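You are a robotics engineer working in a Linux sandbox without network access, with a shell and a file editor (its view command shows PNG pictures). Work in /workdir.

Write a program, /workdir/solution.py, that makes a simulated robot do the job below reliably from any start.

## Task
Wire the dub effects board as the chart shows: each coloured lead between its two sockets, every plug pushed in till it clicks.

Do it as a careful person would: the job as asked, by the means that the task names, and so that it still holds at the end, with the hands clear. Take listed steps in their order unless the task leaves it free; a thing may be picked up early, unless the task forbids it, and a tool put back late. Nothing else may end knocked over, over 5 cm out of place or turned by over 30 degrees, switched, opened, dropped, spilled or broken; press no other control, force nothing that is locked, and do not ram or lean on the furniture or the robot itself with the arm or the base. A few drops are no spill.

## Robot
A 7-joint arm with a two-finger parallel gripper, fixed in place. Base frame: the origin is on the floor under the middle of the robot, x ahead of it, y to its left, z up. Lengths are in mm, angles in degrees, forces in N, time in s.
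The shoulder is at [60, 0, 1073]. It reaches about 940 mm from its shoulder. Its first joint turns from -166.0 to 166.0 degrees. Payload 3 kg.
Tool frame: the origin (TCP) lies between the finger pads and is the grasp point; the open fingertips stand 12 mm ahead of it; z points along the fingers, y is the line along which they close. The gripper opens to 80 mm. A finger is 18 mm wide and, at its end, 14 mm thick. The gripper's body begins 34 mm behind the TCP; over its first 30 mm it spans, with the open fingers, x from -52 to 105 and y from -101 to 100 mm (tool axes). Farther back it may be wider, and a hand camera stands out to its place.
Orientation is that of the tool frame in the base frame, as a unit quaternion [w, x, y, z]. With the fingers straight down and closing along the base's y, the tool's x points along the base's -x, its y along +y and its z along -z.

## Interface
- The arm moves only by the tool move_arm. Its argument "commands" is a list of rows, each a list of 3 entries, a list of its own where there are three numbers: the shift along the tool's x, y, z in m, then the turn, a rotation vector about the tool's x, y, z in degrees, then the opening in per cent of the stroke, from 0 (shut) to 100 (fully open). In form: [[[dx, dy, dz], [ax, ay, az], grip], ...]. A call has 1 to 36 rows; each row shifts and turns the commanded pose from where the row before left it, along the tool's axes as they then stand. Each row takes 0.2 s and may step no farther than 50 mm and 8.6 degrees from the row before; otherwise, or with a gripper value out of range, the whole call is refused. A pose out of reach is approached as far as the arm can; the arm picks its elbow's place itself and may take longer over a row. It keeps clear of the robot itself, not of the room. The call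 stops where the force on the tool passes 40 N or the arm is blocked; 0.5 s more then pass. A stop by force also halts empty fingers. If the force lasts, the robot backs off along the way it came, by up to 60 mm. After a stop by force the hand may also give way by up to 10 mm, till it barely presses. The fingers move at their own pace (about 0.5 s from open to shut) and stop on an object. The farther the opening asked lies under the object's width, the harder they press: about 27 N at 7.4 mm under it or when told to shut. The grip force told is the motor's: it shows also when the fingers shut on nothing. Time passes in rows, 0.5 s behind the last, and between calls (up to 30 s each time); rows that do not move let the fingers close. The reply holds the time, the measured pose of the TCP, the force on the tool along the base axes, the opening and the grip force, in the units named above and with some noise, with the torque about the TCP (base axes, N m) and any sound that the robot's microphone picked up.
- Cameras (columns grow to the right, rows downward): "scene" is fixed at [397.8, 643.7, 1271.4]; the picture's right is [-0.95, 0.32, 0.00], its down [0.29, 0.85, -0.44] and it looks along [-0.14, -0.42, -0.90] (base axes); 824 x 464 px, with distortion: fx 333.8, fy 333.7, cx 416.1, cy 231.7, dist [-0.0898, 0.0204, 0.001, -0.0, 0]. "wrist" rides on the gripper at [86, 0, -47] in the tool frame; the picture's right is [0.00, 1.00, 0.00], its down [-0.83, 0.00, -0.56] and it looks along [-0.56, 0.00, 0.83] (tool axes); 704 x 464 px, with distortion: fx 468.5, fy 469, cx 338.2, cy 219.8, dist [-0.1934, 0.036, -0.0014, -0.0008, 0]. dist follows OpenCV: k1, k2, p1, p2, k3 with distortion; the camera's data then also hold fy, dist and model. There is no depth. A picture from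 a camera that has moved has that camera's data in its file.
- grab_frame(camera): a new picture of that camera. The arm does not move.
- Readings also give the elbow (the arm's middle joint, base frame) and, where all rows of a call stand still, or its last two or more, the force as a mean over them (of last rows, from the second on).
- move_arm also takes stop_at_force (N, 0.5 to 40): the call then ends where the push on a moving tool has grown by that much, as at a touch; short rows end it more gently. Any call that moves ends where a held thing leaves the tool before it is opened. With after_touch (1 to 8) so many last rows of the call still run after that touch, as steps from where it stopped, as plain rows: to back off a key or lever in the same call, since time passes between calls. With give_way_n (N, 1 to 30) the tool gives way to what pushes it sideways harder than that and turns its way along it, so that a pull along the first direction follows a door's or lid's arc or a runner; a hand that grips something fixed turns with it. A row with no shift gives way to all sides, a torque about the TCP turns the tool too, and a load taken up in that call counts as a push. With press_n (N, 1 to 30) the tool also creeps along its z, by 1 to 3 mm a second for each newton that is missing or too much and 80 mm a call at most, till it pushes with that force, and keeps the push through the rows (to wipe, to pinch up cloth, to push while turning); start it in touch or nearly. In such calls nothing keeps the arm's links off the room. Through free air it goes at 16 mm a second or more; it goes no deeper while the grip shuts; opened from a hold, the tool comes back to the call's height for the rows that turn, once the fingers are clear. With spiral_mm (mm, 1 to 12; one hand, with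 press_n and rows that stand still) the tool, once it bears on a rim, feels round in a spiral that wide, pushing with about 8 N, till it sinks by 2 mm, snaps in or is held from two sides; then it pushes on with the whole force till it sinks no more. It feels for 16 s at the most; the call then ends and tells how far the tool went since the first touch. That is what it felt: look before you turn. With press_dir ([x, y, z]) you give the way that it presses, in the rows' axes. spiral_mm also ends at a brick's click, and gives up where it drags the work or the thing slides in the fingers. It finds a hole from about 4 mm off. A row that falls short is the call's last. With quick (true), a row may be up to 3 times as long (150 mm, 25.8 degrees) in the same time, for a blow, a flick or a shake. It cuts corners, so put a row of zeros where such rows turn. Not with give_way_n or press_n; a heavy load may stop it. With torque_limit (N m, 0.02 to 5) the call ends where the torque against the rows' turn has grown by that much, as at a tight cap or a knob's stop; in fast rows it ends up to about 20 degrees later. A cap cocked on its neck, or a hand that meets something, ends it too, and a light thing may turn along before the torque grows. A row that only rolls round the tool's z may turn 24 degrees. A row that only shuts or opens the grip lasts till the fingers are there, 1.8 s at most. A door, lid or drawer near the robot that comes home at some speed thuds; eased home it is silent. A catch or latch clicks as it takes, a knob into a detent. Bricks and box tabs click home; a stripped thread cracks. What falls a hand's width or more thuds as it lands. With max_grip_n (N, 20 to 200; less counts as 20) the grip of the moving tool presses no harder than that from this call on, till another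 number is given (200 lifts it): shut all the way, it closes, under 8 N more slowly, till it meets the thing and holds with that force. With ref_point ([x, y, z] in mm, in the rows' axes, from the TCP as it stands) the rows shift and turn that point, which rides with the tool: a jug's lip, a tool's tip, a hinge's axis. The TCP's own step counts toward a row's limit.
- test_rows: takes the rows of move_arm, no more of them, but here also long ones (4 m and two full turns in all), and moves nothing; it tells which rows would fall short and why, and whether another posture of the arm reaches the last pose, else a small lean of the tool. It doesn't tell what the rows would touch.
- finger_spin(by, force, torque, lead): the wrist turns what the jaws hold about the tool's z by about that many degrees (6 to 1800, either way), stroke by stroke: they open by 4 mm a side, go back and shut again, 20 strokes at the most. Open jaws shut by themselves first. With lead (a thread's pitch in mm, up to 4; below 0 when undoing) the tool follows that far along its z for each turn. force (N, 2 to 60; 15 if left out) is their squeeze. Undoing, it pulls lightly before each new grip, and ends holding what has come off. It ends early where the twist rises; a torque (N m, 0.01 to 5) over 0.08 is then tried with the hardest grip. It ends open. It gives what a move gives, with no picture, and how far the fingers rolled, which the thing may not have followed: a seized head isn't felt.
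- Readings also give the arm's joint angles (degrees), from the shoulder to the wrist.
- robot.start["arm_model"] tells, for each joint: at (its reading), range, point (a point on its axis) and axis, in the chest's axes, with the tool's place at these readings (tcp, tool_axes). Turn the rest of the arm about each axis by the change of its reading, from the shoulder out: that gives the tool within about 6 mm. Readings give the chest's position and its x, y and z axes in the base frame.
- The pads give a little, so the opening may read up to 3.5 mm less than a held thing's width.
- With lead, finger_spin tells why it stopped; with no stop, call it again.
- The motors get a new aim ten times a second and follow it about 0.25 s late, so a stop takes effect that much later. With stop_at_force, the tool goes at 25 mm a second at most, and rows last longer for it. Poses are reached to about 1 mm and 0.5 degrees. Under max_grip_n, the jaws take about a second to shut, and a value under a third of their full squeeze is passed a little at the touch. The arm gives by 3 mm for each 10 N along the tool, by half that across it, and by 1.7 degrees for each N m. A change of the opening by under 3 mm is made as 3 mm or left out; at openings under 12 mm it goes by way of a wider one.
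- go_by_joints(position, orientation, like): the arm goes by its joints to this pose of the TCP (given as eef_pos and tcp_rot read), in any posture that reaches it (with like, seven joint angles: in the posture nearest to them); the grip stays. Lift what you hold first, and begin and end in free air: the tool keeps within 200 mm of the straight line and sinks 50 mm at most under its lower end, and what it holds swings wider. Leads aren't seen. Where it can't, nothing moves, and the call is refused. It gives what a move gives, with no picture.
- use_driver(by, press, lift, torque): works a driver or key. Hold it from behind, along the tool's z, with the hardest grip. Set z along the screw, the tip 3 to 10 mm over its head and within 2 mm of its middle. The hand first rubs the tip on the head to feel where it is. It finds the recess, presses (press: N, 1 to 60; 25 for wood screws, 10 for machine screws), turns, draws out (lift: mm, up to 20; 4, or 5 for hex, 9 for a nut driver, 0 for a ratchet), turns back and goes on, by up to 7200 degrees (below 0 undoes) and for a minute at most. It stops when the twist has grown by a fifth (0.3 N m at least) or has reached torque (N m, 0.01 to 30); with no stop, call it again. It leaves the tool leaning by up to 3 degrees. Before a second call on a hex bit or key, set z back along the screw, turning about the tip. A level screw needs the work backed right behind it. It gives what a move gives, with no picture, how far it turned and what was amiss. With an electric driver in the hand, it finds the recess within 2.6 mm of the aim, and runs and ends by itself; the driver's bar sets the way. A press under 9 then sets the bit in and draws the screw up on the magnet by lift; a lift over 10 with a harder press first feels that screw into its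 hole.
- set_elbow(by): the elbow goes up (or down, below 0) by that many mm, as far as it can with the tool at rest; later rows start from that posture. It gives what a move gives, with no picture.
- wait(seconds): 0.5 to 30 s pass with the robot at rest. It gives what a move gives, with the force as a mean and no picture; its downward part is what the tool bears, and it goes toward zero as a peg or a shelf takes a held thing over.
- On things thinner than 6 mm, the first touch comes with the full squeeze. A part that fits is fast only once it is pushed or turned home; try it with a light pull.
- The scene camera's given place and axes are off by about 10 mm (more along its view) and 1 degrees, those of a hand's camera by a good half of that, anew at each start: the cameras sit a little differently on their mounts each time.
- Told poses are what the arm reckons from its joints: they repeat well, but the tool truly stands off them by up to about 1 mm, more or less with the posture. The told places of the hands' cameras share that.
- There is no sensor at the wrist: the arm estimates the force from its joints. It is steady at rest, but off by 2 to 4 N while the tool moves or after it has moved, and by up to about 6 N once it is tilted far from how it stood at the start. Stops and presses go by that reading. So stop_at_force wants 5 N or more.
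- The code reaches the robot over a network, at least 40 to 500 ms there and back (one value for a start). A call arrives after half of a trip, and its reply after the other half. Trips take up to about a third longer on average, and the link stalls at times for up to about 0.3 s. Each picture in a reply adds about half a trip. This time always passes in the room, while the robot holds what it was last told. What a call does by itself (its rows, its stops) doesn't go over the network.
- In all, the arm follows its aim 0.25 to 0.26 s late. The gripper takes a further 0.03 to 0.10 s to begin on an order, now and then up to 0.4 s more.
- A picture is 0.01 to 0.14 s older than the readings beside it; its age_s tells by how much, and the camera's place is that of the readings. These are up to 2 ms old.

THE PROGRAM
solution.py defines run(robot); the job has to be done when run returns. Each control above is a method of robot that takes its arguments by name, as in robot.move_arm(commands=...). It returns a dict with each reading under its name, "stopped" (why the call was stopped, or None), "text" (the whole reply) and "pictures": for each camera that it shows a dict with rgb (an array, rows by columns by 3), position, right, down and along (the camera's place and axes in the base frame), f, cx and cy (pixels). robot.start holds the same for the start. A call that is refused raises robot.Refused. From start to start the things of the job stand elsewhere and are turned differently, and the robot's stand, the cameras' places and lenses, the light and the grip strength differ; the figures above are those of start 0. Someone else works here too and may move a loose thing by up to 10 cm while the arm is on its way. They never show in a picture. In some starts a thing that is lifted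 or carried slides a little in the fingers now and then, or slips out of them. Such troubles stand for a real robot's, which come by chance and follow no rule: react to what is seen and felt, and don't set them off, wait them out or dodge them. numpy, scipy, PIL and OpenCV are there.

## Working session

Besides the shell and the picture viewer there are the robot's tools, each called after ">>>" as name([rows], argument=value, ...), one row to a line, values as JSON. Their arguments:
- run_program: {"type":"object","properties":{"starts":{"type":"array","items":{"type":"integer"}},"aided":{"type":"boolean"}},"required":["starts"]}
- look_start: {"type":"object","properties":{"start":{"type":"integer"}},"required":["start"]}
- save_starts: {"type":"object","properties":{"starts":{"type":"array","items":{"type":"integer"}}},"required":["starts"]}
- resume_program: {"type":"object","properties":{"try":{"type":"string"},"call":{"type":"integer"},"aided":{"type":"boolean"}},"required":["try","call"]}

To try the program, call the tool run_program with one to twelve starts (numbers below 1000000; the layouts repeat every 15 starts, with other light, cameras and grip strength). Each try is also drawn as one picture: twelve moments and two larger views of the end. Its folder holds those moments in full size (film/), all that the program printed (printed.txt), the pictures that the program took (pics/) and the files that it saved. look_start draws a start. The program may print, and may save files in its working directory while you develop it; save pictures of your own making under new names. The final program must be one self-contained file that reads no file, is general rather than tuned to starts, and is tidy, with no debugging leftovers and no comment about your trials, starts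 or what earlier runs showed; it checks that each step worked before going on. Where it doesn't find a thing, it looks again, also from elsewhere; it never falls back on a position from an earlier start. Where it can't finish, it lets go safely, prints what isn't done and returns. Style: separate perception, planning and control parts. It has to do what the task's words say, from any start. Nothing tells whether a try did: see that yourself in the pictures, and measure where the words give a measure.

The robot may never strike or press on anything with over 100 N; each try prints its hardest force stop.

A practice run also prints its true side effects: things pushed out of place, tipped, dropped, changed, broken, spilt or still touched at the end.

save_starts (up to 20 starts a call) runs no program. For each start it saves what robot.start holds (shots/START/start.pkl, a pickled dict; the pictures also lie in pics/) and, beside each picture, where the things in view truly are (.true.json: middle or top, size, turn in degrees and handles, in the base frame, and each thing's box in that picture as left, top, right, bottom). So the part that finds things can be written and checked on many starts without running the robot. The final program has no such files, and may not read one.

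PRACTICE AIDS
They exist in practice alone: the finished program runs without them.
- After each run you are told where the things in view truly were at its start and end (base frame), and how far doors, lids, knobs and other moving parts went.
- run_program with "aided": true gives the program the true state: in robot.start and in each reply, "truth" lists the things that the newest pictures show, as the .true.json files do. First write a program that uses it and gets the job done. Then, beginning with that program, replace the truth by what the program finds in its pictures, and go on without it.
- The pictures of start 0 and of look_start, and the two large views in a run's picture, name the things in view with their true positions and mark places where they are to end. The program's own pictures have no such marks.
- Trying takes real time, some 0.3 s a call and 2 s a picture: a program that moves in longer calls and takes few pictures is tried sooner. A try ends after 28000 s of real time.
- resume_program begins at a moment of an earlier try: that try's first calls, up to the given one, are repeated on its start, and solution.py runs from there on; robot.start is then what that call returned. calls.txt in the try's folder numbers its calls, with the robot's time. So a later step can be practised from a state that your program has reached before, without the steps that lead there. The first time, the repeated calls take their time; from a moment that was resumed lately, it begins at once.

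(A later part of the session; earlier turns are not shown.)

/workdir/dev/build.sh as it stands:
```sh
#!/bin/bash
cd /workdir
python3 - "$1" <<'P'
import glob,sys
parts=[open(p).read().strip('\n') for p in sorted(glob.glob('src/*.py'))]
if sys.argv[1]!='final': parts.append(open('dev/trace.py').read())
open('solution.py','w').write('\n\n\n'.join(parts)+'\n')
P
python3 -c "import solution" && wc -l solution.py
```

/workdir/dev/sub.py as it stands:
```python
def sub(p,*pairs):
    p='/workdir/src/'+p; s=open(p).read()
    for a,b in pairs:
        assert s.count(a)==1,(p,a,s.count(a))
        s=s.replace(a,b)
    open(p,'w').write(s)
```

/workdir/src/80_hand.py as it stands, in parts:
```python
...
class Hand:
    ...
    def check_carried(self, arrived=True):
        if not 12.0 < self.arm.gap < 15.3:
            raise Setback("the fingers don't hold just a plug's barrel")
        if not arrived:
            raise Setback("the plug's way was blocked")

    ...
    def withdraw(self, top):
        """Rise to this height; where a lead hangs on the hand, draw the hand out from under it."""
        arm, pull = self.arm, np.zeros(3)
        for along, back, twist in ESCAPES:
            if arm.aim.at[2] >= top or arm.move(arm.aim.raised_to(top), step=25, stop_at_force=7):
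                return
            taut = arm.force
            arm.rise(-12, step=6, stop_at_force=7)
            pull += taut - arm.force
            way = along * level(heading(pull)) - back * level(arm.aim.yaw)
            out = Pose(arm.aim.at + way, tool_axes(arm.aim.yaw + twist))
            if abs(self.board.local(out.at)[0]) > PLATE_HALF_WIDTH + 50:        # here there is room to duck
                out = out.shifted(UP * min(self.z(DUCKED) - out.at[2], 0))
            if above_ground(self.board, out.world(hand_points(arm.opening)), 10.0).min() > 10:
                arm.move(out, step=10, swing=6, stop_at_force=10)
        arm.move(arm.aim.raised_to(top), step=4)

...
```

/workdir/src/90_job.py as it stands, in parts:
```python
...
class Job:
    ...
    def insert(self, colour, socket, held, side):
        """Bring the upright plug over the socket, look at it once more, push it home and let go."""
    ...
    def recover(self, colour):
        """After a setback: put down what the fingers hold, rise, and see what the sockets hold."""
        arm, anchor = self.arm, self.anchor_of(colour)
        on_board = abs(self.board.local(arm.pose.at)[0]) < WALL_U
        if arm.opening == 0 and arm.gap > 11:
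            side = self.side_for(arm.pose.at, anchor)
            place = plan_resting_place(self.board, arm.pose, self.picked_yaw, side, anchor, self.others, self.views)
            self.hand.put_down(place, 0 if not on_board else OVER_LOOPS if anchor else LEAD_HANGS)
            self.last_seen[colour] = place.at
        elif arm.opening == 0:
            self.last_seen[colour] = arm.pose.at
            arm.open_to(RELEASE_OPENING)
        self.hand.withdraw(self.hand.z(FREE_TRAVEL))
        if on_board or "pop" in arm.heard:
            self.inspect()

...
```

>>> run_program(starts=[112,113,114,115,116,117,118,119,123,124,125,138])

```text
start 112: the program ran to its end; ended at 934 s after 550 calls; force stops 0; side effects: none; picture: runs/027_start112/film.png
truly, at the start (base frame, mm): green patch lead middle [207.0, 739.0, 735.0]; green plug middle [100.0, 694.0, 737.0], turned -57.0 degrees; green plug middle [121.0, 659.0, 738.0], turned -55.0 degrees; white patch lead middle [193.0, 692.0, 733.0]; white plug middle [126.0, 595.0, 737.0], turned -26.0 degrees; white plug middle [163.0, 580.0, 737.0], turned -24.0 degrees; red patch lead middle [315.0, 621.0, 733.0]; red plug middle [233.0, 537.0, 737.0], turned -34.0 degrees; red plug middle [266.0, 514.0, 737.0], turned -34.0 degrees; blue patch lead middle [654.0, 246.0, 733.0]; blue plug middle [546.0, 200.0, 737.0], turned -57.0 degrees; blue plug middle [568.0, 167.0, 737.0], turned -57.0 degrees; yellow patch lead middle [830.0, 191.0, 733.0]; yellow plug middle [720.0, 150.0, 737.0], turned -60.0 degrees; yellow plug middle [740.0, 115.0, 737.0], turned -60.0 degrees
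truly, at the end (base frame, mm): green patch lead middle [418.0, 433.0, 828.0]; green plug middle [486.0, 351.0, 779.0], turned 2.0 degrees; green plug middle [457.0, 494.0, 779.0], turned 31.0 degrees; white patch lead middle [614.0, 322.0, 823.0]; white plug middle [576.0, 375.0, 779.0], turned 119.0 degrees; white plug middle [551.0, 286.0, 779.0], turned -119.0 degrees; red patch lead middle [398.0, 494.0, 815.0]; red plug middle [356.0, 481.0, 779.0], turned 61.0 degrees; red plug middle [393.0, 444.0, 779.0], turned 179.0 degrees; blue patch lead middle [576.0, 355.0, 802.0]; blue plug middle [536.0, 415.0, 779.0], turned 90.0 degrees; blue plug middle [523.0, 314.0, 779.0], turned -120.0 degrees; yellow patch lead middle [430.0, 481.0, 875.0]; yellow plug middle [417.0, 533.0, 779.0], turned 59.0 degrees; yellow plug middle [421.0, 416.0, 779.0], turned 120.0 degrees
All five leads are wired.

start 113: the program ran to its end; ended at 1098 s after 568 calls; force stops 0; side effects: none; picture: runs/027_start113/film.png
truly, at the start (base frame, mm): green patch lead middle [304.0, 772.0, 733.0]; green plug middle [202.0, 714.0, 737.0], turned -50.0 degrees; green plug middle [228.0, 683.0, 737.0], turned -50.0 degrees; white patch lead middle [354.0, 668.0, 734.0]; white plug middle [253.0, 610.0, 737.0], turned -49.0 degrees; white plug middle [278.0, 576.0, 738.0], turned -50.0 degrees; red patch lead middle [344.0, 618.0, 735.0]; red plug middle [297.0, 510.0, 737.0], turned -14.0 degrees; red plug middle [338.0, 502.0, 737.0], turned -12.0 degrees; blue patch lead middle [739.0, 279.0, 738.0]; blue plug middle [679.0, 180.0, 737.0], turned -21.0 degrees; blue plug middle [716.0, 165.0, 737.0], turned -22.0 degrees; yellow patch lead middle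 [761.0, 138.0, 733.0]; yellow plug middle [711.0, 32.0, 737.0], turned -15.0 degrees; yellow plug middle [750.0, 21.0, 737.0], turned -15.0 degrees
truly, at the end (base frame, mm): green patch lead middle [489.0, 362.0, 830.0]; green plug middle [557.0, 280.0, 779.0], turned 2.0 degrees; green plug middle [527.0, 423.0, 779.0], turned 31.0 degrees; white patch lead middle [682.0, 239.0, 836.0]; white plug middle [646.0, 304.0, 779.0], turned 178.0 degrees; white plug middle [622.0, 215.0, 779.0], turned -119.0 degrees; red patch lead middle [414.0, 434.0, 833.0]; red plug middle [464.0, 373.0, 779.0], turned 2.0 degrees; red plug middle [427.0, 410.0, 779.0], turned 29.0 degrees; blue patch lead middle [642.0, 284.0, 799.0]; blue plug middle [607.0, 344.0, 779.0], turned 179.0 degrees; blue plug middle [594.0, 243.0, 779.0], turned -149.0 degrees; yellow patch lead middle [442.0, 420.0, 860.0]; yellow plug middle [492.0, 345.0, 779.0], turned 1.0 degrees; yellow plug middle [488.0, 463.0, 779.0], turned 29.0 degrees
white lead: the plug sits badly in the fingers; going on from there
All five leads are wired.

start 114: the program ran to its end; ended at 1107 s after 575 calls; force stops 0; side effects: none; picture: runs/027_start114/film.png
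truly, at the start (base frame, mm): green patch lead middle [115.0, 764.0, 733.0]; green plug middle [18.0, 698.0, 737.0], turned -46.0 degrees; green plug middle [46.0, 670.0, 737.0], turned -46.0 degrees; white patch lead middle [120.0, 682.0, 733.0]; white plug middle [44.0, 593.0, 737.0], turned -31.0 degrees; white plug middle [78.0, 572.0, 737.0], turned -31.0 degrees; red patch lead middle [201.0, 540.0, 733.0]; red plug middle [101.0, 479.0, 737.0], turned -51.0 degrees; red plug middle [127.0, 448.0, 737.0], turned -51.0 degrees; blue patch lead middle [517.0, 234.0, 733.0]; blue plug middle [423.0, 164.0, 737.0], turned -44.0 degrees; blue plug middle [452.0, 136.0, 737.0], turned -44.0 degrees; yellow patch lead middle [662.0, 215.0, 733.0]; yellow plug middle [588.0, 125.0, 737.0], turned -30.0 degrees; yellow plug middle [623.0, 105.0, 737.0], turned -30.0 degrees
truly, at the end (base frame, mm): green patch lead middle [395.0, 395.0, 850.0]; green plug middle [351.0, 458.0, 779.0], turned 62.0 degrees; green plug middle [380.0, 316.0, 779.0], turned -179.0 degrees; white patch lead middle [504.0, 283.0, 809.0]; white plug middle [470.0, 339.0, 779.0], turned 60.0 degrees; white plug middle [445.0, 251.0, 779.0], turned -119.0 degrees; red patch lead middle [236.0, 391.0, 824.0]; red plug middle [250.0, 446.0, 779.0], turned 33.0 degrees; red plug middle [287.0, 409.0, 779.0], turned 89.0 degrees; blue patch lead middle [470.0, 322.0, 801.0]; blue plug middle [430.0, 379.0, 779.0], turned 89.0 degrees; blue plug middle [417.0, 279.0, 779.0], turned -119.0 degrees; yellow patch lead middle [261.0, 454.0, 854.0]; yellow plug middle [315.0, 381.0, 779.0], turned 2.0 degrees; yellow plug middle [311.0, 498.0, 779.0], turned 59.0 degrees
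blue lead: the plug sits badly in the fingers; going on from there
All five leads are wired.

start 115: the program ran to its end; ended at 1278 s after 688 calls; force stops 0; side effects: none; picture: runs/027_start115/film.png
truly, at the start (base frame, mm): green patch lead middle [172.0, 778.0, 733.0]; green plug middle [62.0, 737.0, 737.0], turned -60.0 degrees; green plug middle [82.0, 703.0, 737.0], turned -59.0 degrees; white patch lead middle [310.0, 739.0, 736.0]; white plug middle [192.0, 744.0, 737.0], turned -83.0 degrees; white plug middle [199.0, 702.0, 737.0], turned -82.0 degrees; red patch lead middle [313.0, 767.0, 739.0]; red plug middle [246.0, 678.0, 737.0], turned 139.0 degrees; red plug middle [276.0, 657.0, 737.0], turned 164.0 degrees; blue patch lead middle [748.0, 382.0, 733.0]; blue plug middle [643.0, 331.0, 737.0], turned -54.0 degrees; blue plug middle [667.0, 298.0, 737.0], turned -54.0 degrees; yellow patch lead middle [707.0, 251.0, 733.0]; yellow plug middle [618.0, 175.0, 737.0], turned -40.0 degrees; yellow plug middle [649.0, 149.0, 737.0], turned -40.0 degrees
truly, at the end (base frame, mm): green patch lead middle [428.0, 488.0, 837.0]; green plug middle [487.0, 421.0, 779.0], turned 2.0 degrees; green plug middle [457.0, 564.0, 779.0], turned 60.0 degrees; white patch lead middle [571.0, 375.0, 817.0]; white plug middle [552.0, 356.0, 779.0], turned -165.0 degrees; white plug middle [576.0, 445.0, 779.0], turned -1.0 degrees; red patch lead middle [400.0, 581.0, 805.0]; red plug middle [393.0, 515.0, 779.0], turned -38.0 degrees; red plug middle [356.0, 551.0, 779.0], turned -125.0 degrees; blue patch lead middle [580.0, 425.0, 805.0]; blue plug middle [523.0, 385.0, 779.0], turned -118.0 degrees; blue plug middle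 [536.0, 485.0, 779.0], turned -91.0 degrees; yellow patch lead middle [367.0, 568.0, 837.0]; yellow plug middle [421.0, 487.0, 779.0], turned -31.0 degrees; yellow plug middle [417.0, 604.0, 779.0], turned 28.0 degrees
white lead: something is in the fingers' way; going on from there
All five leads are wired.

start 116: the program ran to its end; ended at 1192 s after 651 calls; force stops 0; side effects: none; picture: runs/027_start116/film.png
truly, at the start (base frame, mm): green patch lead middle [78.0, 729.0, 733.0]; green plug middle [31.0, 622.0, 737.0], turned -14.0 degrees; green plug middle [70.0, 612.0, 737.0], turned -14.0 degrees; white patch lead middle [200.0, 641.0, 733.0]; white plug middle [103.0, 574.0, 737.0], turned -46.0 degrees; white plug middle [131.0, 546.0, 737.0], turned -46.0 degrees; red patch lead middle [337.0, 616.0, 733.0]; red plug middle [259.0, 577.0, 737.0], turned -80.0 degrees; red plug middle [263.0, 537.0, 737.0], turned -79.0 degrees; blue patch lead middle [624.0, 253.0, 733.0]; blue plug middle [533.0, 178.0, 737.0], turned -40.0 degrees; blue plug middle [564.0, 152.0, 737.0], turned -40.0 degrees; yellow patch lead middle [652.0, 149.0, 733.0]; yellow plug middle [597.0, 45.0, 737.0], turned -18.0 degrees; yellow plug middle [635.0, 33.0, 737.0], turned -18.0 degrees
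truly, at the end (base frame, mm): green patch lead middle [408.0, 376.0, 813.0]; green plug middle [451.0, 315.0, 779.0], turned 0.0 degrees; green plug middle [421.0, 458.0, 779.0], turned 61.0 degrees; white patch lead middle [578.0, 283.0, 824.0]; white plug middle [540.0, 339.0, 779.0], turned 60.0 degrees; white plug middle [516.0, 251.0, 779.0], turned -149.0 degrees; red patch lead middle [304.0, 391.0, 826.0]; red plug middle [321.0, 446.0, 779.0], turned 60.0 degrees; red plug middle [358.0, 409.0, 779.0], turned 88.0 degrees; blue patch lead middle [532.0, 319.0, 798.0]; blue plug middle [500.0, 379.0, 779.0], turned 149.0 degrees; blue plug middle [488.0, 279.0, 779.0], turned 165.0 degrees; yellow patch lead middle [330.0, 456.0, 848.0]; yellow plug middle [386.0, 381.0, 779.0], turned 0.0 degrees; yellow plug middle [382.0, 498.0, 779.0], turned 59.0 degrees; patch chart middle [578.0, 662.0, 863.0], turned -26.0 degrees
blue lead: the fingers don't hold just a plug's barrel; going on from there
white lead: the plug sits badly in the fingers; going on from there
All five leads are wired.

start 117: the program ran to its end; ended at 982 s after 572 calls; force stops 0; side effects: none; picture: runs/027_start117/film.png
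truly, at the start (base frame, mm): green patch lead middle [214.0, 741.0, 733.0]; green plug middle [111.0, 684.0, 737.0], turned -51.0 degrees; green plug middle [136.0, 653.0, 737.0], turned -51.0 degrees; white patch lead middle [299.0, 740.0, 733.0]; white plug middle [207.0, 667.0, 737.0], turned -42.0 degrees; white plug middle [236.0, 641.0, 737.0], turned -42.0 degrees; red patch lead middle [327.0, 606.0, 733.0]; red plug middle [222.0, 555.0, 737.0], turned -54.0 degrees; red plug middle [245.0, 523.0, 737.0], turned -54.0 degrees; blue patch lead middle [750.0, 291.0, 733.0]; blue plug middle [635.0, 265.0, 737.0], turned -67.0 degrees; blue plug middle [651.0, 228.0, 737.0], turned -67.0 degrees; yellow patch lead middle [840.0, 214.0, 733.0]; yellow plug middle [724.0, 195.0, 737.0], turned -71.0 degrees; yellow plug middle [737.0, 157.0, 737.0], turned -71.0 degrees
truly, at the end (base frame, mm): green patch lead middle [452.0, 467.0, 829.0]; green plug middle [522.0, 386.0, 779.0], turned 2.0 degrees; green plug middle [492.0, 529.0, 779.0], turned 60.0 degrees; white patch lead middle [645.0, 353.0, 812.0]; white plug middle [611.0, 410.0, 779.0], turned 119.0 degrees; white plug middle [587.0, 321.0, 779.0], turned -148.0 degrees; red patch lead middle [427.0, 541.0, 811.0]; red plug middle [392.0, 516.0, 779.0], turned 61.0 degrees; red plug middle [429.0, 479.0, 779.0], turned -121.0 degrees; blue patch lead middle [611.0, 392.0, 797.0]; blue plug middle [571.0, 450.0, 779.0], turned 120.0 degrees; blue plug middle [559.0, 349.0, 779.0], turned -120.0 degrees; yellow patch lead middle [409.0, 526.0, 863.0]; yellow plug middle [457.0, 451.0, 779.0], turned 0.0 degrees; yellow plug middle [453.0, 569.0, 779.0], turned 28.0 degrees; patch chart middle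 [749.0, 620.0, 863.0], turned -55.0 degrees
All five leads are wired.

start 118: the program ran to its end; ended at 1258 s after 575 calls; force stops 0; side effects: none; picture: runs/027_start118/film.png
truly, at the start (base frame, mm): green patch lead middle [89.0, 712.0, 733.0]; green plug middle [17.0, 620.0, 737.0], turned -28.0 degrees; green plug middle [52.0, 601.0, 737.0], turned -28.0 degrees; white patch lead middle [200.0, 636.0, 733.0]; white plug middle [108.0, 562.0, 737.0], turned -41.0 degrees; white plug middle [138.0, 536.0, 737.0], turned -41.0 degrees; red patch lead middle [256.0, 550.0, 733.0]; red plug middle [167.0, 474.0, 737.0], turned -40.0 degrees; red plug middle [198.0, 448.0, 737.0], turned -40.0 degrees; blue patch lead middle [610.0, 255.0, 733.0]; blue plug middle [528.0, 169.0, 737.0], turned -27.0 degrees; blue plug middle [564.0, 151.0, 737.0], turned -27.0 degrees; yellow patch lead middle [743.0, 177.0, 733.0]; yellow plug middle [631.0, 141.0, 737.0], turned -62.0 degrees; yellow plug middle [650.0, 106.0, 737.0], turned -62.0 degrees; patch chart middle [588.0, 619.0, 863.0], turned -43.0 degrees
truly, at the end (base frame, mm): green patch lead middle [411.0, 382.0, 815.0]; green plug middle [451.0, 315.0, 779.0], turned 2.0 degrees; green plug middle [421.0, 458.0, 779.0], turned 62.0 degrees; white patch lead middle [579.0, 283.0, 824.0]; white plug middle [540.0, 339.0, 779.0], turned 119.0 degrees; white plug middle [516.0, 251.0, 779.0], turned -149.0 degrees; red patch lead middle [369.0, 461.0, 817.0]; red plug middle [321.0, 445.0, 779.0], turned 60.0 degrees; red plug middle [358.0, 409.0, 779.0], turned -180.0 degrees; blue patch lead middle [534.0, 320.0, 800.0]; blue plug middle [500.0, 379.0, 779.0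], turned 179.0 degrees; blue plug middle [488.0, 279.0, 779.0], turned -119.0 degrees; yellow patch lead middle [332.0, 455.0, 848.0]; yellow plug middle [386.0, 381.0, 779.0], turned -3.0 degrees; yellow plug middle [382.0, 498.0, 779.0], turned 59.0 degrees; patch chart middle [588.0, 619.0, 863.0], turned -43.0 degrees
blue lead: the fingers don't hold just a plug's barrel; going on from there
All five leads are wired.

start 119: the program ran to its end; ended at 1316 s after 640 calls; force stops 0; side effects: none; picture: runs/027_start119/film.png
truly, at the start (base frame, mm): green patch lead middle [245.0, 705.0, 733.0]; green plug middle [173.0, 613.0, 737.0], turned -28.0 degrees; green plug middle [208.0, 594.0, 737.0], turned -28.0 degrees; white patch lead middle [331.0, 604.0, 733.0]; white plug middle [232.0, 541.0, 737.0], turned -47.0 degrees; white plug middle [259.0, 511.0, 737.0], turned -47.0 degrees; red patch lead middle [421.0, 598.0, 733.0]; red plug middle [328.0, 526.0, 737.0], turned -42.0 degrees; red plug middle [358.0, 499.0, 737.0], turned -42.0 degrees; blue patch lead middle [696.0, 204.0, 733.0]; blue plug middle [604.0, 128.0, 737.0], turned -35.0 degrees; blue plug middle [636.0, 106.0, 737.0], turned -35.0 degrees; yellow patch lead middle [766.0, 111.0, 733.0]; yellow plug middle [700.0, 14.0, 737.0], turned -24.0 degrees; yellow plug middle [737.0, -3.0, 737.0], turned -24.0 degrees
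truly, at the end (base frame, mm): green patch lead middle [489.0, 362.0, 828.0]; green plug middle [557.0, 280.0, 779.0], turned -12.0 degrees; green plug middle [527.0, 423.0, 779.0], turned 31.0 degrees; white patch lead middle [684.0, 248.0, 825.0]; white plug middle [646.0, 304.0, 779.0], turned 60.0 degrees; white plug middle [622.0, 215.0, 779.0], turned -149.0 degrees; red patch lead middle [473.0, 434.0, 821.0]; red plug middle [464.0, 373.0, 779.0], turned -29.0 degrees; red plug middle [427.0, 410.0, 779.0], turned 29.0 degrees; blue patch lead middle [642.0, 287.0, 802.0]; blue plug middle [607.0, 344.0, 779.0], turned -180.0 degrees; blue plug middle [594.0, 243.0, 779.0], turned -120.0 degrees; yellow patch lead middle [445.0, 419.0, 865.0]; yellow plug middle [492.0, 345.0, 779.0], turned 1.0 degrees; yellow plug middle [488.0, 463.0, 779.0], turned 29.0 degrees; patch chart middle [762.0, 549.0, 863.0], turned -54.0 degrees
blue lead: the plug sits badly in the fingers; going on from there
white lead: the fingers don't hold just a plug's barrel; going on from there
white lead: the fingers don't hold just a plug's barrel; going on from there
white lead: the plug sits badly in the fingers; going on from there
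All five leads are wired.

start 123: the program ran to its end; ended at 1308 s after 586 calls; force stops 0; side effects: none; picture: runs/027_start123/film.png
truly, at the start (base frame, mm): green patch lead middle [121.0, 745.0, 733.0]; green plug middle [64.0, 643.0, 737.0], turned -19.0 degrees; green plug middle [102.0, 630.0, 737.0], turned -19.0 degrees; white patch lead middle [242.0, 632.0, 733.0]; white plug middle [146.0, 565.0, 737.0], turned -45.0 degrees; white plug middle [174.0, 537.0, 737.0], turned -45.0 degrees; red patch lead middle [375.0, 609.0, 733.0]; red plug middle [276.0, 546.0, 737.0], turned -47.0 degrees; red plug middle [304.0, 516.0, 737.0], turned -47.0 degrees; blue patch lead middle [716.0, 232.0, 733.0]; blue plug middle [619.0, 165.0, 737.0], turned -45.0 degrees; blue plug middle [647.0, 137.0, 737.0], turned -45.0 degrees; yellow patch lead middle [746.0, 49.0, 733.0]; yellow plug middle [629.0, 36.0, 737.0], turned -74.0 degrees; yellow plug middle [640.0, -2.0, 737.0], turned -74.0 degrees; patch chart middle [726.0, 605.0, 863.0], turned -46.0 degrees
truly, at the end (base frame, mm): green patch lead middle [450.0, 377.0, 834.0]; green plug middle [457.0, 423.0, 779.0], turned 30.0 degrees; green plug middle [486.0, 280.0, 779.0], turned 91.0 degrees; white patch lead middle [611.0, 244.0, 813.0]; white plug middle [576.0, 304.0, 779.0], turned 120.0 degrees; white plug middle [551.0, 215.0, 779.0], turned -149.0 degrees; red patch lead middle [332.0, 356.0, 837.0]; red plug middle [356.0, 410.0, 779.0], turned 66.0 degrees; red plug middle [393.0, 373.0, 779.0], turned 90.0 degrees; blue patch lead middle [567.0, 311.0, 806.0]; blue plug middle [536.0, 344.0, 779.0], turned 180.0 degrees; blue plug middle [523.0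, 243.0, 779.0], turned -119.0 degrees; yellow patch lead middle [437.0, 407.0, 874.0]; yellow plug middle [417.0, 462.0, 779.0], turned 60.0 degrees; yellow plug middle [421.0, 345.0, 779.0], turned 151.0 degrees
blue lead: the plug sits badly in the fingers; going on from there
All five leads are wired.

start 124: the program ran to its end; ended at 1052 s after 569 calls; force stops 0; side effects: none; picture: runs/027_start124/film.png
truly, at the start (base frame, mm): green patch lead middle [231.0, 803.0, 733.0]; green plug middle [116.0, 781.0, 737.0], turned -69.0 degrees; green plug middle [130.0, 744.0, 737.0], turned -69.0 degrees; white patch lead middle [202.0, 690.0, 733.0]; white plug middle [94.0, 646.0, 737.0], turned -58.0 degrees; white plug middle [115.0, 612.0, 737.0], turned -58.0 degrees; red patch lead middle [310.0, 653.0, 733.0]; red plug middle [208.0, 595.0, 737.0], turned -51.0 degrees; red plug middle [233.0, 564.0, 737.0], turned -52.0 degrees; blue patch lead middle [656.0, 334.0, 733.0]; blue plug middle [566.0, 258.0, 737.0], turned -40.0 degrees; blue plug middle [596.0, 232.0, 737.0], turned -40.0 degrees; yellow patch lead middle [733.0, 254.0, 733.0]; yellow plug middle [642.0, 180.0, 737.0], turned -41.0 degrees; yellow plug middle [672.0, 154.0, 737.0], turned -41.0 degrees
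truly, at the end (base frame, mm): green patch lead middle [413.0, 486.0, 862.0]; green plug middle [451.0, 386.0, 779.0], turned 2.0 degrees; green plug middle [422.0, 529.0, 779.0], turned 45.0 degrees; white patch lead middle [578.0, 354.0, 823.0]; white plug middle [540.0, 410.0, 779.0], turned 60.0 degrees; white plug middle [516.0, 321.0, 779.0], turned -119.0 degrees; red patch lead middle [300.0, 476.0, 807.0]; red plug middle [321.0, 516.0, 779.0], turned 62.0 degrees; red plug middle [358.0, 479.0, 779.0], turned 60.0 degrees; blue patch lead middle [539.0, 383.0, 808.0]; blue plug middle [488.0, 349.0, 779.0], turned -118.0 degrees; blue plug middle [501.0, 450.0, 779.0], turned -92.0 degrees; yellow patch lead middle [388.0, 514.0, 882.0]; yellow plug middle [382.0, 568.0, 779.0], turned 60.0 degrees; yellow plug middle [386.0, 451.0, 779.0], turned 151.0 degrees
red lead: the plug sits badly in the fingers; going on from there
All five leads are wired.

start 125: the program ran to its end; ended at 1235 s after 624 calls; force stops 0; side effects: none; picture: runs/027_start125/film.png
truly, at the start (base frame, mm): green patch lead middle [250.0, 745.0, 733.0]; green plug middle [134.0, 725.0, 737.0], turned -70.0 degrees; green plug middle [148.0, 688.0, 737.0], turned -70.0 degrees; white patch lead middle [191.0, 599.0, 733.0]; white plug middle [94.0, 533.0, 737.0], turned -46.0 degrees; white plug middle [121.0, 504.0, 737.0], turned -46.0 degrees; red patch lead middle [306.0, 509.0, 733.0]; red plug middle [202.0, 457.0, 737.0], turned -56.0 degrees; red plug middle [225.0, 424.0, 737.0], turned -56.0 degrees; blue patch lead middle [637.0, 169.0, 733.0]; blue plug middle [530.0, 121.0, 737.0], turned -56.0 degrees; blue plug middle [553.0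, 88.0, 737.0], turned -56.0 degrees; yellow patch lead middle [717.0, 137.0, 733.0]; yellow plug middle [661.0, 34.0, 737.0], turned -18.0 degrees; yellow plug middle [699.0, 21.0, 737.0], turned -18.0 degrees
truly, at the end (base frame, mm): green patch lead middle [454.0, 368.0, 869.0]; green plug middle [487.0, 280.0, 779.0], turned 2.0 degrees; green plug middle [457.0, 423.0, 779.0], turned 59.0 degrees; white patch lead middle [610.0, 252.0, 825.0]; white plug middle [576.0, 304.0, 779.0], turned 118.0 degrees; white plug middle [552.0, 215.0, 779.0], turned -149.0 degrees; red patch lead middle [331.0, 362.0, 845.0]; red plug middle [356.0, 410.0, 779.0], turned 32.0 degrees; red plug middle [393.0, 373.0, 779.0], turned 88.0 degrees; blue patch lead middle [568.0, 306.0, 813.0]; blue plug middle [536.0, 344.0, 779.0], turned -121.0 degrees; blue plug middle [523.0, 243.0, 779.0], turned -120.0 degrees; yellow patch lead middle [425.0, 408.0, 879.0]; yellow plug middle [417.0, 462.0, 779.0], turned 58.0 degrees; yellow plug middle [421.0, 345.0, 779.0], turned 151.0 degrees
blue lead: the fingers don't hold just a plug's barrel; going on from there
red lead: the fingers don't hold just a plug's barrel; going on from there
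yellow lead: the plug sits badly in the fingers; going on from there
All five leads are wired.

start 138: the program ran to its end; ended at 1004 s after 540 calls; force stops 0; side effects: none; picture: runs/027_start138/film.png
truly, at the start (base frame, mm): green patch lead middle [121.0, 745.0, 733.0]; green plug middle [64.0, 643.0, 737.0], turned -19.0 degrees; green plug middle [102.0, 630.0, 737.0], turned -19.0 degrees; white patch lead middle [242.0, 632.0, 733.0]; white plug middle [146.0, 565.0, 737.0], turned -45.0 degrees; white plug middle [174.0, 537.0, 737.0], turned -45.0 degrees; red patch lead middle [375.0, 609.0, 733.0]; red plug middle [276.0, 546.0, 737.0], turned -47.0 degrees; red plug middle [304.0, 516.0, 737.0], turned -47.0 degrees; blue patch lead middle [716.0, 232.0, 733.0]; blue plug middle [619.0, 165.0, 737.0], turned -45.0 degrees; blue plug middle [647.0, 137.0, 737.0], turned -45.0 degrees; yellow patch lead middle [746.0, 49.0, 733.0]; yellow plug middle [629.0, 36.0, 737.0], turned -74.0 degrees; yellow plug middle [640.0, -2.0, 737.0], turned -74.0 degrees
truly, at the end (base frame, mm): green patch lead middle [507.0, 356.0, 843.0]; green plug middle [457.0, 423.0, 779.0], turned 48.0 degrees; green plug middle [486.0, 280.0, 779.0], turned -178.0 degrees; white patch lead middle [622.0, 248.0, 829.0]; white plug middle [552.0, 215.0, 779.0], turned -117.0 degrees; white plug middle [576.0, 304.0, 779.0], turned -1.0 degrees; red patch lead middle [333.0, 431.0, 842.0]; red plug middle [357.0, 410.0, 779.0], turned 62.0 degrees; red plug middle [393.0, 373.0, 779.0], turned 89.0 degrees; blue patch lead middle [574.0, 296.0, 811.0]; blue plug middle [536.0, 344.0, 779.0], turned 179.0 degrees; blue plug middle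 [523.0, 243.0, 779.0], turned -120.0 degrees; yellow patch lead middle [433.0, 407.0, 876.0]; yellow plug middle [417.0, 462.0, 779.0], turned 59.0 degrees; yellow plug middle [421.0, 345.0, 779.0], turned 151.0 degrees
All five leads are wired.
```

View /workdir/runs/027_start115/film.png

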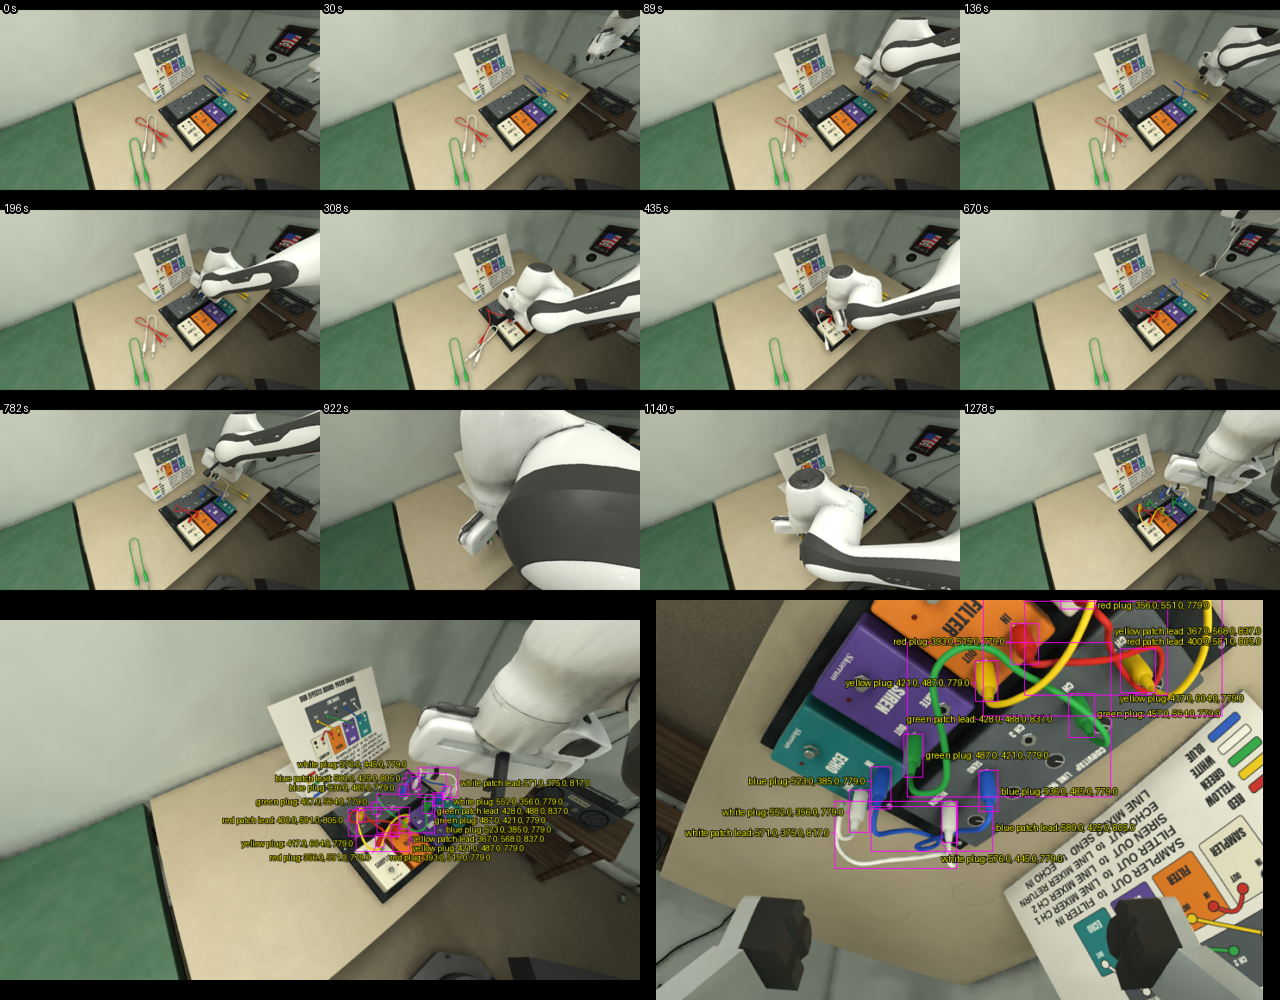

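```bash
cd /workdir; for s in 113 114 115 116 118 119 123 124 125; do echo "== $s"; grep -B4 -A3 SETBACK runs/027_start$s/notes.txt | cut -c1-190; done
```

```text
== 113
[278] plug_again (345,6,-26)h24d17s1.00 T:
[280] plug_again (345,6,-26)h23d16s1.00 T:
[286] pick open28 slide12 shove0 cost2.0 yaw23 dz1.5 t549 at(331,-1,19) F(2,0,-1) gap13.4 q(-18,52,31,90,-33,47,-132)
[289] held_plug sw87 reach57.0 grip(-0.2,8.6) tip[56.7  0.2 11.9] sc1.15 n2 
[289] SETBACK stand_upright the plug sits badly in the fingers t551 at(331,0,44) F(1,0,-1) gap13.4 q(-19,50,32,91,-32,48,-132)
[292]    ! move_arm stopped in row 20: the force on the tool changed by as much as was ask  t562 at(365,70,-23) F(0,-1,2) gap13.4 q(-7,71,28,59,-32,57,-137)
[294] put_down t564 at(365,70,37) F(1,0,-1) gap45.4 q(-9,64,29,63,-31,60,-136)
[295] recover t572 at(365,69,211) F(1,0,-2) gap45.4 q(-10,52,33,60,-26,75,-139)
== 114
[26] plug_again (243,-77,-32)h-88d-1s1.00 T:
[28] plug_again (243,-77,-32)h-89d-2s0.97 T:
[34] pick open28 slide-0 shove12 cost3.0 yaw-89 dz1.1 t58 at(255,-63,13) F(0,-1,0) gap13.5 q(40,20,-17,148,23,14,-44)
[37] held_plug sw102 reach51.3 grip(1.0,10.2) tip[51.1  0.7 -0.8] sc1.13 n2 
[37] SETBACK stand_upright the plug sits badly in the fingers t60 at(254,-63,38) F(0,0,-1) gap13.5 q(44,15,-21,149,18,17,-40)
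[40]    ! move_arm stopped in row 18: the force on the tool changed by as much as was ask  t70 at(290,-49,-19) F(0,1,4) gap13.6 q(34,28,-14,141,28,13,-51)
[42] put_down t73 at(290,-50,41) F(1,-1,-1) gap44.5 q(41,18,-22,144,19,20,-44)
[43] recover t80 at(291,-49,210) F(0,2,-2) gap44.5 q(43,-8,-28,142,-6,46,-27)
== 115
[203] held_plug sw79 reach50.9 grip(0.7,1.8) tip[50.8  1.1 11.3] sc1.13 n2 
[208] swing_upright t379 at(-205,-34,56) F(0,2,-1) gap14.9 q(54,41,23,99,-38,60,-37)
[211] held_plug sw-6 reach47.6 grip(5.7,6.3) tip[ 1.   0.8 53.7] sc1.12 n2 
[216] held_plug sw-11 reach47.5 grip(6.0,6.8) tip[-2.9  1.  53.4] sc1.25 n2 
[219] SETBACK insert/feed_pin the fingers don't hold just a plug's barrel t398 at(-73,1,61) F(1,1,0) gap15.5 q(38,35,23,108,-34,46,-52)
[225] held_plug sw-11 reach48.3 grip(5.9,6.9) tip[-3.5  1.1 54.3] sc1.23 n2 
[230]    ! move_arm stopped in row 8: the force on the tool changed by as much as was aske  t419 at(-72,5,48) F(1,0,2) gap14.6 q(43,38,18,103,-26,51,-29)
[231] feed_pin FILTER IN yaw-30 t420 at(-72,5,45) F(-1,0,1) gap14.6 q(43,38,18,103,-26,51,-29)
--
[266] look_round white (0,20,0) ['(-72,-78,8)h-100d1s0.81'] T:
[268] plug_again (-72,-77,8)h-100d1s0.72 T:
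[270] plug_again (-72,-78,8)h-100d-0s0.83 T:
[273]    ! move_arm stopped in row 26: the force on the tool changed by as much as was ask  t501 at(-72,-78,14) F(-2,0,0) gap47.4 q(79,30,-18,128,21,24,48)
[273] SETBACK pick_up/pick something is in the fingers' way t501 at(-72,-78,14) F(-2,0,0) gap47.4 q(79,30,-18,128,21,24,48)
[280] inspect 4 {} [] 
[280] recover t520 at(-55,-53,220) F(1,1,0) gap79.4 q(76,6,-17,125,-10,46,72)
[284] look_round white (-71,-71,8) ['(-208,-94,-27)h-108d15s1.00', '(-72,-78,8)h-100d1s0.89'] T:
== 116
[191] held_plug sw76 reach54.5 grip(0.1,5.5) tip[53.   1.  18.5] sc1.05 n2 
[193] held_plug sw76 reach54.5 grip(-0.0,5.8) tip[52.9  0.9 18.6] sc1.10 n3 
[198] swing_upright t360 at(206,-36,62) F(-2,2,-1) gap14.0 q(51,25,-32,128,43,49,31)
[200]    ! move_arm stopped in row 1: the held thing left the tool; the commanded pose is   t361 at(207,-35,77) F(-2,3,0) gap0.0 q(51,23,-33,128,41,50,33)
[203] SETBACK stand_upright/measure_grip the fingers don't hold just a plug's barrel t369 at(281,-35,88) F(-2,2,0) gap0.0 q(60,25,-44,129,30,36,39)
[205] recover t375 at(282,-36,210) F(0,4,-1) gap24.0 q(69,8,-55,127,9,49,53)
[210] look_round blue (281,-35,88) ['(187,-50,-23)h-98d-0s0.97'] T:
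[214] grip_standing t397 at(120,0,30) F(2,2,6) gap14.2 q(27,24,5,134,-5,23,37)
--
[362] plug_again (298,51,-30)h-15d10s0.96 T:
[368] pick open28 slide-24 shove0 cost2.0 yaw-15 dz1.1 t678 at(286,54,14) F(-3,2,0) gap13.8 q(3,39,16,110,-18,33,-89)
[371] held_plug sw82 reach68.9 grip(0.7,0.8) tip[68.9  2.5 11. ] sc1.07 n2 
[373] held_plug sw94 reach68.7 grip(0.2,8.4) tip[68.7  1.2  3.7] sc0.92 n3 
[373] SETBACK stand_upright the plug sits badly in the fingers t683 at(286,54,64) F(-2,1,0) gap13.8 q(1,33,18,112,-16,38,-91)
[378] put_down t697 at(366,70,35) F(-2,2,-1) gap44.8 q(-2,44,16,98,-17,42,-96)
[387] inspect 5 {} [] 
[387] recover t716 at(-56,-58,219) F(-1,0,-1) gap79.8 q(-6,-27,63,147,22,43,44)
== 118
[132] plug_again (262,-37,-32)h-72d-2s0.95 T:
[137] pick open28 slide0 shove0 cost0.5 yaw-72 dz1.8 t295 at(258,-25,14) F(0,0,-2) gap13.9 q(24,28,-6,129,7,23,-50)
[140] held_plug sw93 reach51.4 grip(0.1,6.9) tip[51.4  0.3  4.2] sc1.31 n2 
[141]    ! move_arm stopped in row 2: the held thing left the tool; the commanded pose is  thud t303 at(258,-25,80) F(0,0,-2) gap0.0 q(25,19,-7,130,4,31,-48)
[145] SETBACK stand_upright/swing_upright the fingers don't hold just a plug's barrel t314 at(233,-35,47) F(-2,1,2) gap0.0 q(82,37,-52,139,14,13,69)
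[147] recover t323 at(232,-35,210) F(0,-1,0) gap24.1 q(118,26,-93,139,4,34,68)
[152] look_round blue (233,-35,47) ['(225,-54,-32)h-80d-3s1.00', '(260,-50,-33)h-82d-1s0.99'] T:
[154] plug_again (260,-50,-33)h-82d-2s1.00 T:
== 119
[78] plug_again (301,35,-25)h37d17s1.00 T:
[80] plug_again (302,35,-25)h37d17s1.00 T:
[85] pick open28 slide0 shove0 cost0.5 yaw37 dz0.9 t164 at(290,26,21) F(-1,-1,-2) gap13.3 q(0,47,14,92,-15,42,-151)
[88] held_plug sw90 reach57.1 grip(-0.0,9.4) tip[57.1  0.2  9.6] sc1.21 n2 
[88] SETBACK stand_upright the plug sits badly in the fingers t166 at(289,26,46) F(-1,1,0) gap13.3 q(-1,45,15,93,-15,44,-151)
[91]    ! move_arm stopped in row 20: the force on the tool changed by as much as was ask  t177 at(265,110,-23) F(0,0,0) gap13.3 q(7,64,14,69,-16,50,-147)
[93] put_down t180 at(265,110,36) F(2,0,0) gap45.4 q(6,56,15,72,-16,53,-147)
[94] recover t188 at(265,110,210) F(1,0,1) gap45.4 q(5,43,18,70,-14,69,-148)
--
[300] height_in_socket ECHO OUT None
[304] look_round white (323,0,345) ['(311,35,-27)h-22d10s0.98'] T:
[306] plug_again (312,36,-27)h-22d9s1.00 T:
[308] plug_again (312,36,-29)h-22d11s1.00 T:
[313] SETBACK pick_up/pick the fingers don't hold just a plug's barrel t642 at(300,42,-23) F(1,-2,4) gap6.5 q(5,55,8,85,-10,41,-96)
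[315] recover t653 at(300,41,210) F(3,-2,-1) gap23.6 q(2,33,12,85,-7,62,-98)
[319] look_round white (300,42,-23) ['(338,30,-30)h-23d7s0.97'] T:
[321] plug_again (338,30,-30)h-24d7s1.00 T:
[323] plug_again (339,30,-30)h-23d6s0.99 T:
[328] SETBACK pick_up/pick the fingers don't hold just a plug's barrel t681 at(326,35,-27) F(2,0,-1) gap6.5 q(3,57,8,81,-11,43,-97)
[330] recover t692 at(326,35,209) F(1,0,0) gap24.5 q(0,35,12,82,-8,64,-98)
[334] look_round white (326,35,-27) ['(362,17,-31)h-25d8s0.99'] T:
[336] plug_again (362,17,-31)h-26d8s0.95 T:
[338] plug_again (362,18,-31)h-25d8s1.00 T:
[344] pick open28 slide-36 shove0 cost2.5 yaw-25 dz1.4 t722 at(351,23,13) F(1,0,-1) gap13.7 q(0,53,9,82,-10,46,-97)
[347] held_plug sw116 reach60.3 grip(1.6,8.9) tip[ 55.8   0.4 -17.4] sc0.62 n2 
[349] held_plug sw114 reach64.1 grip(3.8,14.0) tip[ 62.2  -1.  -12.4] sc0.75 n3 
[349] SETBACK stand_upright the plug sits badly in the fingers t728 at(351,23,63) F(-1,1,-1) gap13.7 q(0,48,10,83,-10,50,-97)
[354] put_down t744 at(341,110,35) F(1,0,0) gap44.6 q(7,67,10,53,-10,62,-94)
[355] recover t752 at(341,110,210) F(1,0,-2) gap44.6 q(7,55,11,48,-9,78,-95)
[359] look_round white (340,110,-28) ['(360,94,-32)h-0d8s0.97'] T:
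== 123
[197] held_plug sw87 reach51.9 grip(0.1,4.0) tip[51.9  0.5  6.3] sc1.26 n2 
[202] swing_upright t453 at(204,-36,57) F(1,0,0) gap13.7 q(51,31,-38,122,46,55,26)
[205] held_plug sw96 reach53.1 grip(-0.2,3.6) tip[52.6  0.8 -2.2] sc0.75 n2 
[207] held_plug sw116 reach55.6 grip(1.8,9.3) tip[ 51.7   0.  -15.2] sc0.69 n3 
[207] SETBACK stand_upright the plug sits badly in the fingers t461 at(204,-36,108) F(1,0,0) gap13.7 q(53,24,-42,123,39,58,31)
[211]    ! move_arm stopped in row 21: the force on the tool changed by as much as was ask  t480 at(314,10,-18) F(0,-2,-1) gap13.3 q(15,42,-4,109,5,30,-178)
[213] put_down t483 at(315,9,42) F(-1,-1,-2) gap45.4 q(14,34,-4,111,4,35,-177)
[214] recover t491 at(316,9,211) F(1,-1,-1) gap45.4 q(15,18,-5,109,2,54,-176)
== 124
[78] plug_again (-302,31,-27)h147d-4s0.95 T:
[80] plug_again (-303,31,-28)h144d-2s0.82 T:
[86] pick open31 slide-12 shove0 cost2.6 yaw136 dz1.3 t156 at(-292,23,13) F(-1,-1,-1) gap13.0 q(57,48,22,96,-24,41,-180)
[89] held_plug sw77 reach70.3 grip(2.2,-3.8) tip[70.6  1.3 12.3] sc1.24 n2 
[89] SETBACK stand_upright the plug sits badly in the fingers t158 at(-292,23,39) F(-1,0,0) gap13.0 q(56,45,23,97,-24,43,-180)
[94] put_down t170 at(-315,89,36) F(-1,-1,-1) gap45.0 q(59,57,23,75,-25,53,-184)
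[95] recover t178 at(-314,89,210) F(-1,-1,-1) gap45.0 q(57,43,27,72,-20,68,-186)
[100] look_round red (-315,90,-28) ['(-333,111,-29)h129d13s1.00'] T:
== 125
[79] plug_again (315,60,-29)h51d11s0.96 T:
[85] pick open28 slide-24 shove0 cost2.0 yaw51 dz1.2 t157 at(307,51,13) F(-2,0,-1) gap13.4 q(11,41,2,103,-1,35,-172)
[88] held_plug sw96 reach49.2 grip(-0.5,1.5) tip[48.4 -0.2 -4.1] sc0.68 n2 
[90] held_plug sw94 reach49.0 grip(-0.3,1.1) tip[48.6  0.2 -2. ] sc0.65 n3 
[93] SETBACK stand_upright/swing_upright the fingers don't hold just a plug's barrel t178 at(232,-34,10) F(0,0,1) gap6.7 q(78,50,-49,130,48,14,41)
[95] recover t188 at(233,-34,210) F(0,-2,-1) gap23.7 q(106,41,-88,134,31,37,45)
[100] look_round blue (232,-34,10) ['(342,-49,-31)h-36d-2s1.00'] T:
[102] plug_again (342,-49,-31)h-37d-2s0.99 T:
--
[217] plug_again (-308,25,-27)h160d5s1.00 T:
[220] plug_again (-309,26,-26)h157d16s1.00 T:
[226] pick open37 slide-33 shove0 cost5.2 yaw133 dz0.9 t443 at(-297,22,19) F(-3,-1,0) gap13.4 q(26,46,45,115,-51,41,-164)
[228]    ! move_arm stopped in row 1: the held thing left the tool; the commanded pose is   t446 at(-297,21,44) F(-2,-1,1) gap0.0 q(24,43,48,116,-48,43,-165)
[231] SETBACK pick_up/measure_grip the fingers don't hold just a plug's barrel t452 at(-246,-34,44) F(-1,-1,-1) gap0.0 q(15,35,50,131,-49,36,-165)
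[233] recover t461 at(-246,-34,210) F(-1,-1,0) gap24.0 q(-18,18,88,131,-24,50,-181)
[239] look_round red (-246,-34,44) ['(-323,54,-31)h135d-0s0.98'] T:
[241] plug_again (-323,54,-32)h135d-0s1.00 T:
--
[499] plug_again (369,-40,-32)h-66d-4s0.96 T:
[505] pick open28 slide-36 shove0 cost2.5 yaw-66 dz0.4 t997 at(363,-29,12) F(-2,-1,-1) gap13.4 q(-9,38,13,111,-15,32,-54)
[508] held_plug sw92 reach59.3 grip(0.1,8.2) tip[59.4  0.2  5.7] sc1.02 n2 
[510] held_plug sw93 reach59.9 grip(0.1,7.9) tip[59.9 -0.3  4.4] sc1.08 n3 
[510] SETBACK stand_upright the plug sits badly in the fingers t1004 at(363,-29,63) F(-1,-2,0) gap13.4 q(-10,32,15,112,-13,37,-55)
[515] put_down t1018 at(314,-30,35) F(-2,-1,-1) gap44.5 q(-7,32,14,119,-15,31,-50)
[516] recover t1026 at(314,-30,210) F(-2,0,0) gap44.5 q(-11,13,20,117,-6,51,-57)
[520] look_round yellow (315,-30,-28) ['(322,-53,-32)h-69d-4s1.00', '(393,-32,-33)h-56d-1s0.99'] T:
```

```bash
cd /workdir; cp -r src tmp/src_027; python3 - <<'P'
import sys; sys.path.insert(0,'dev')
from sub import sub
sub('80_hand.py',
('''                return
            taut = arm.force
''','''                return
            if arm.opening == 0:
                self.check_carried()
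            taut = arm.force
'''))
P
dev/build.sh
```

```text
1906 solution.py
```

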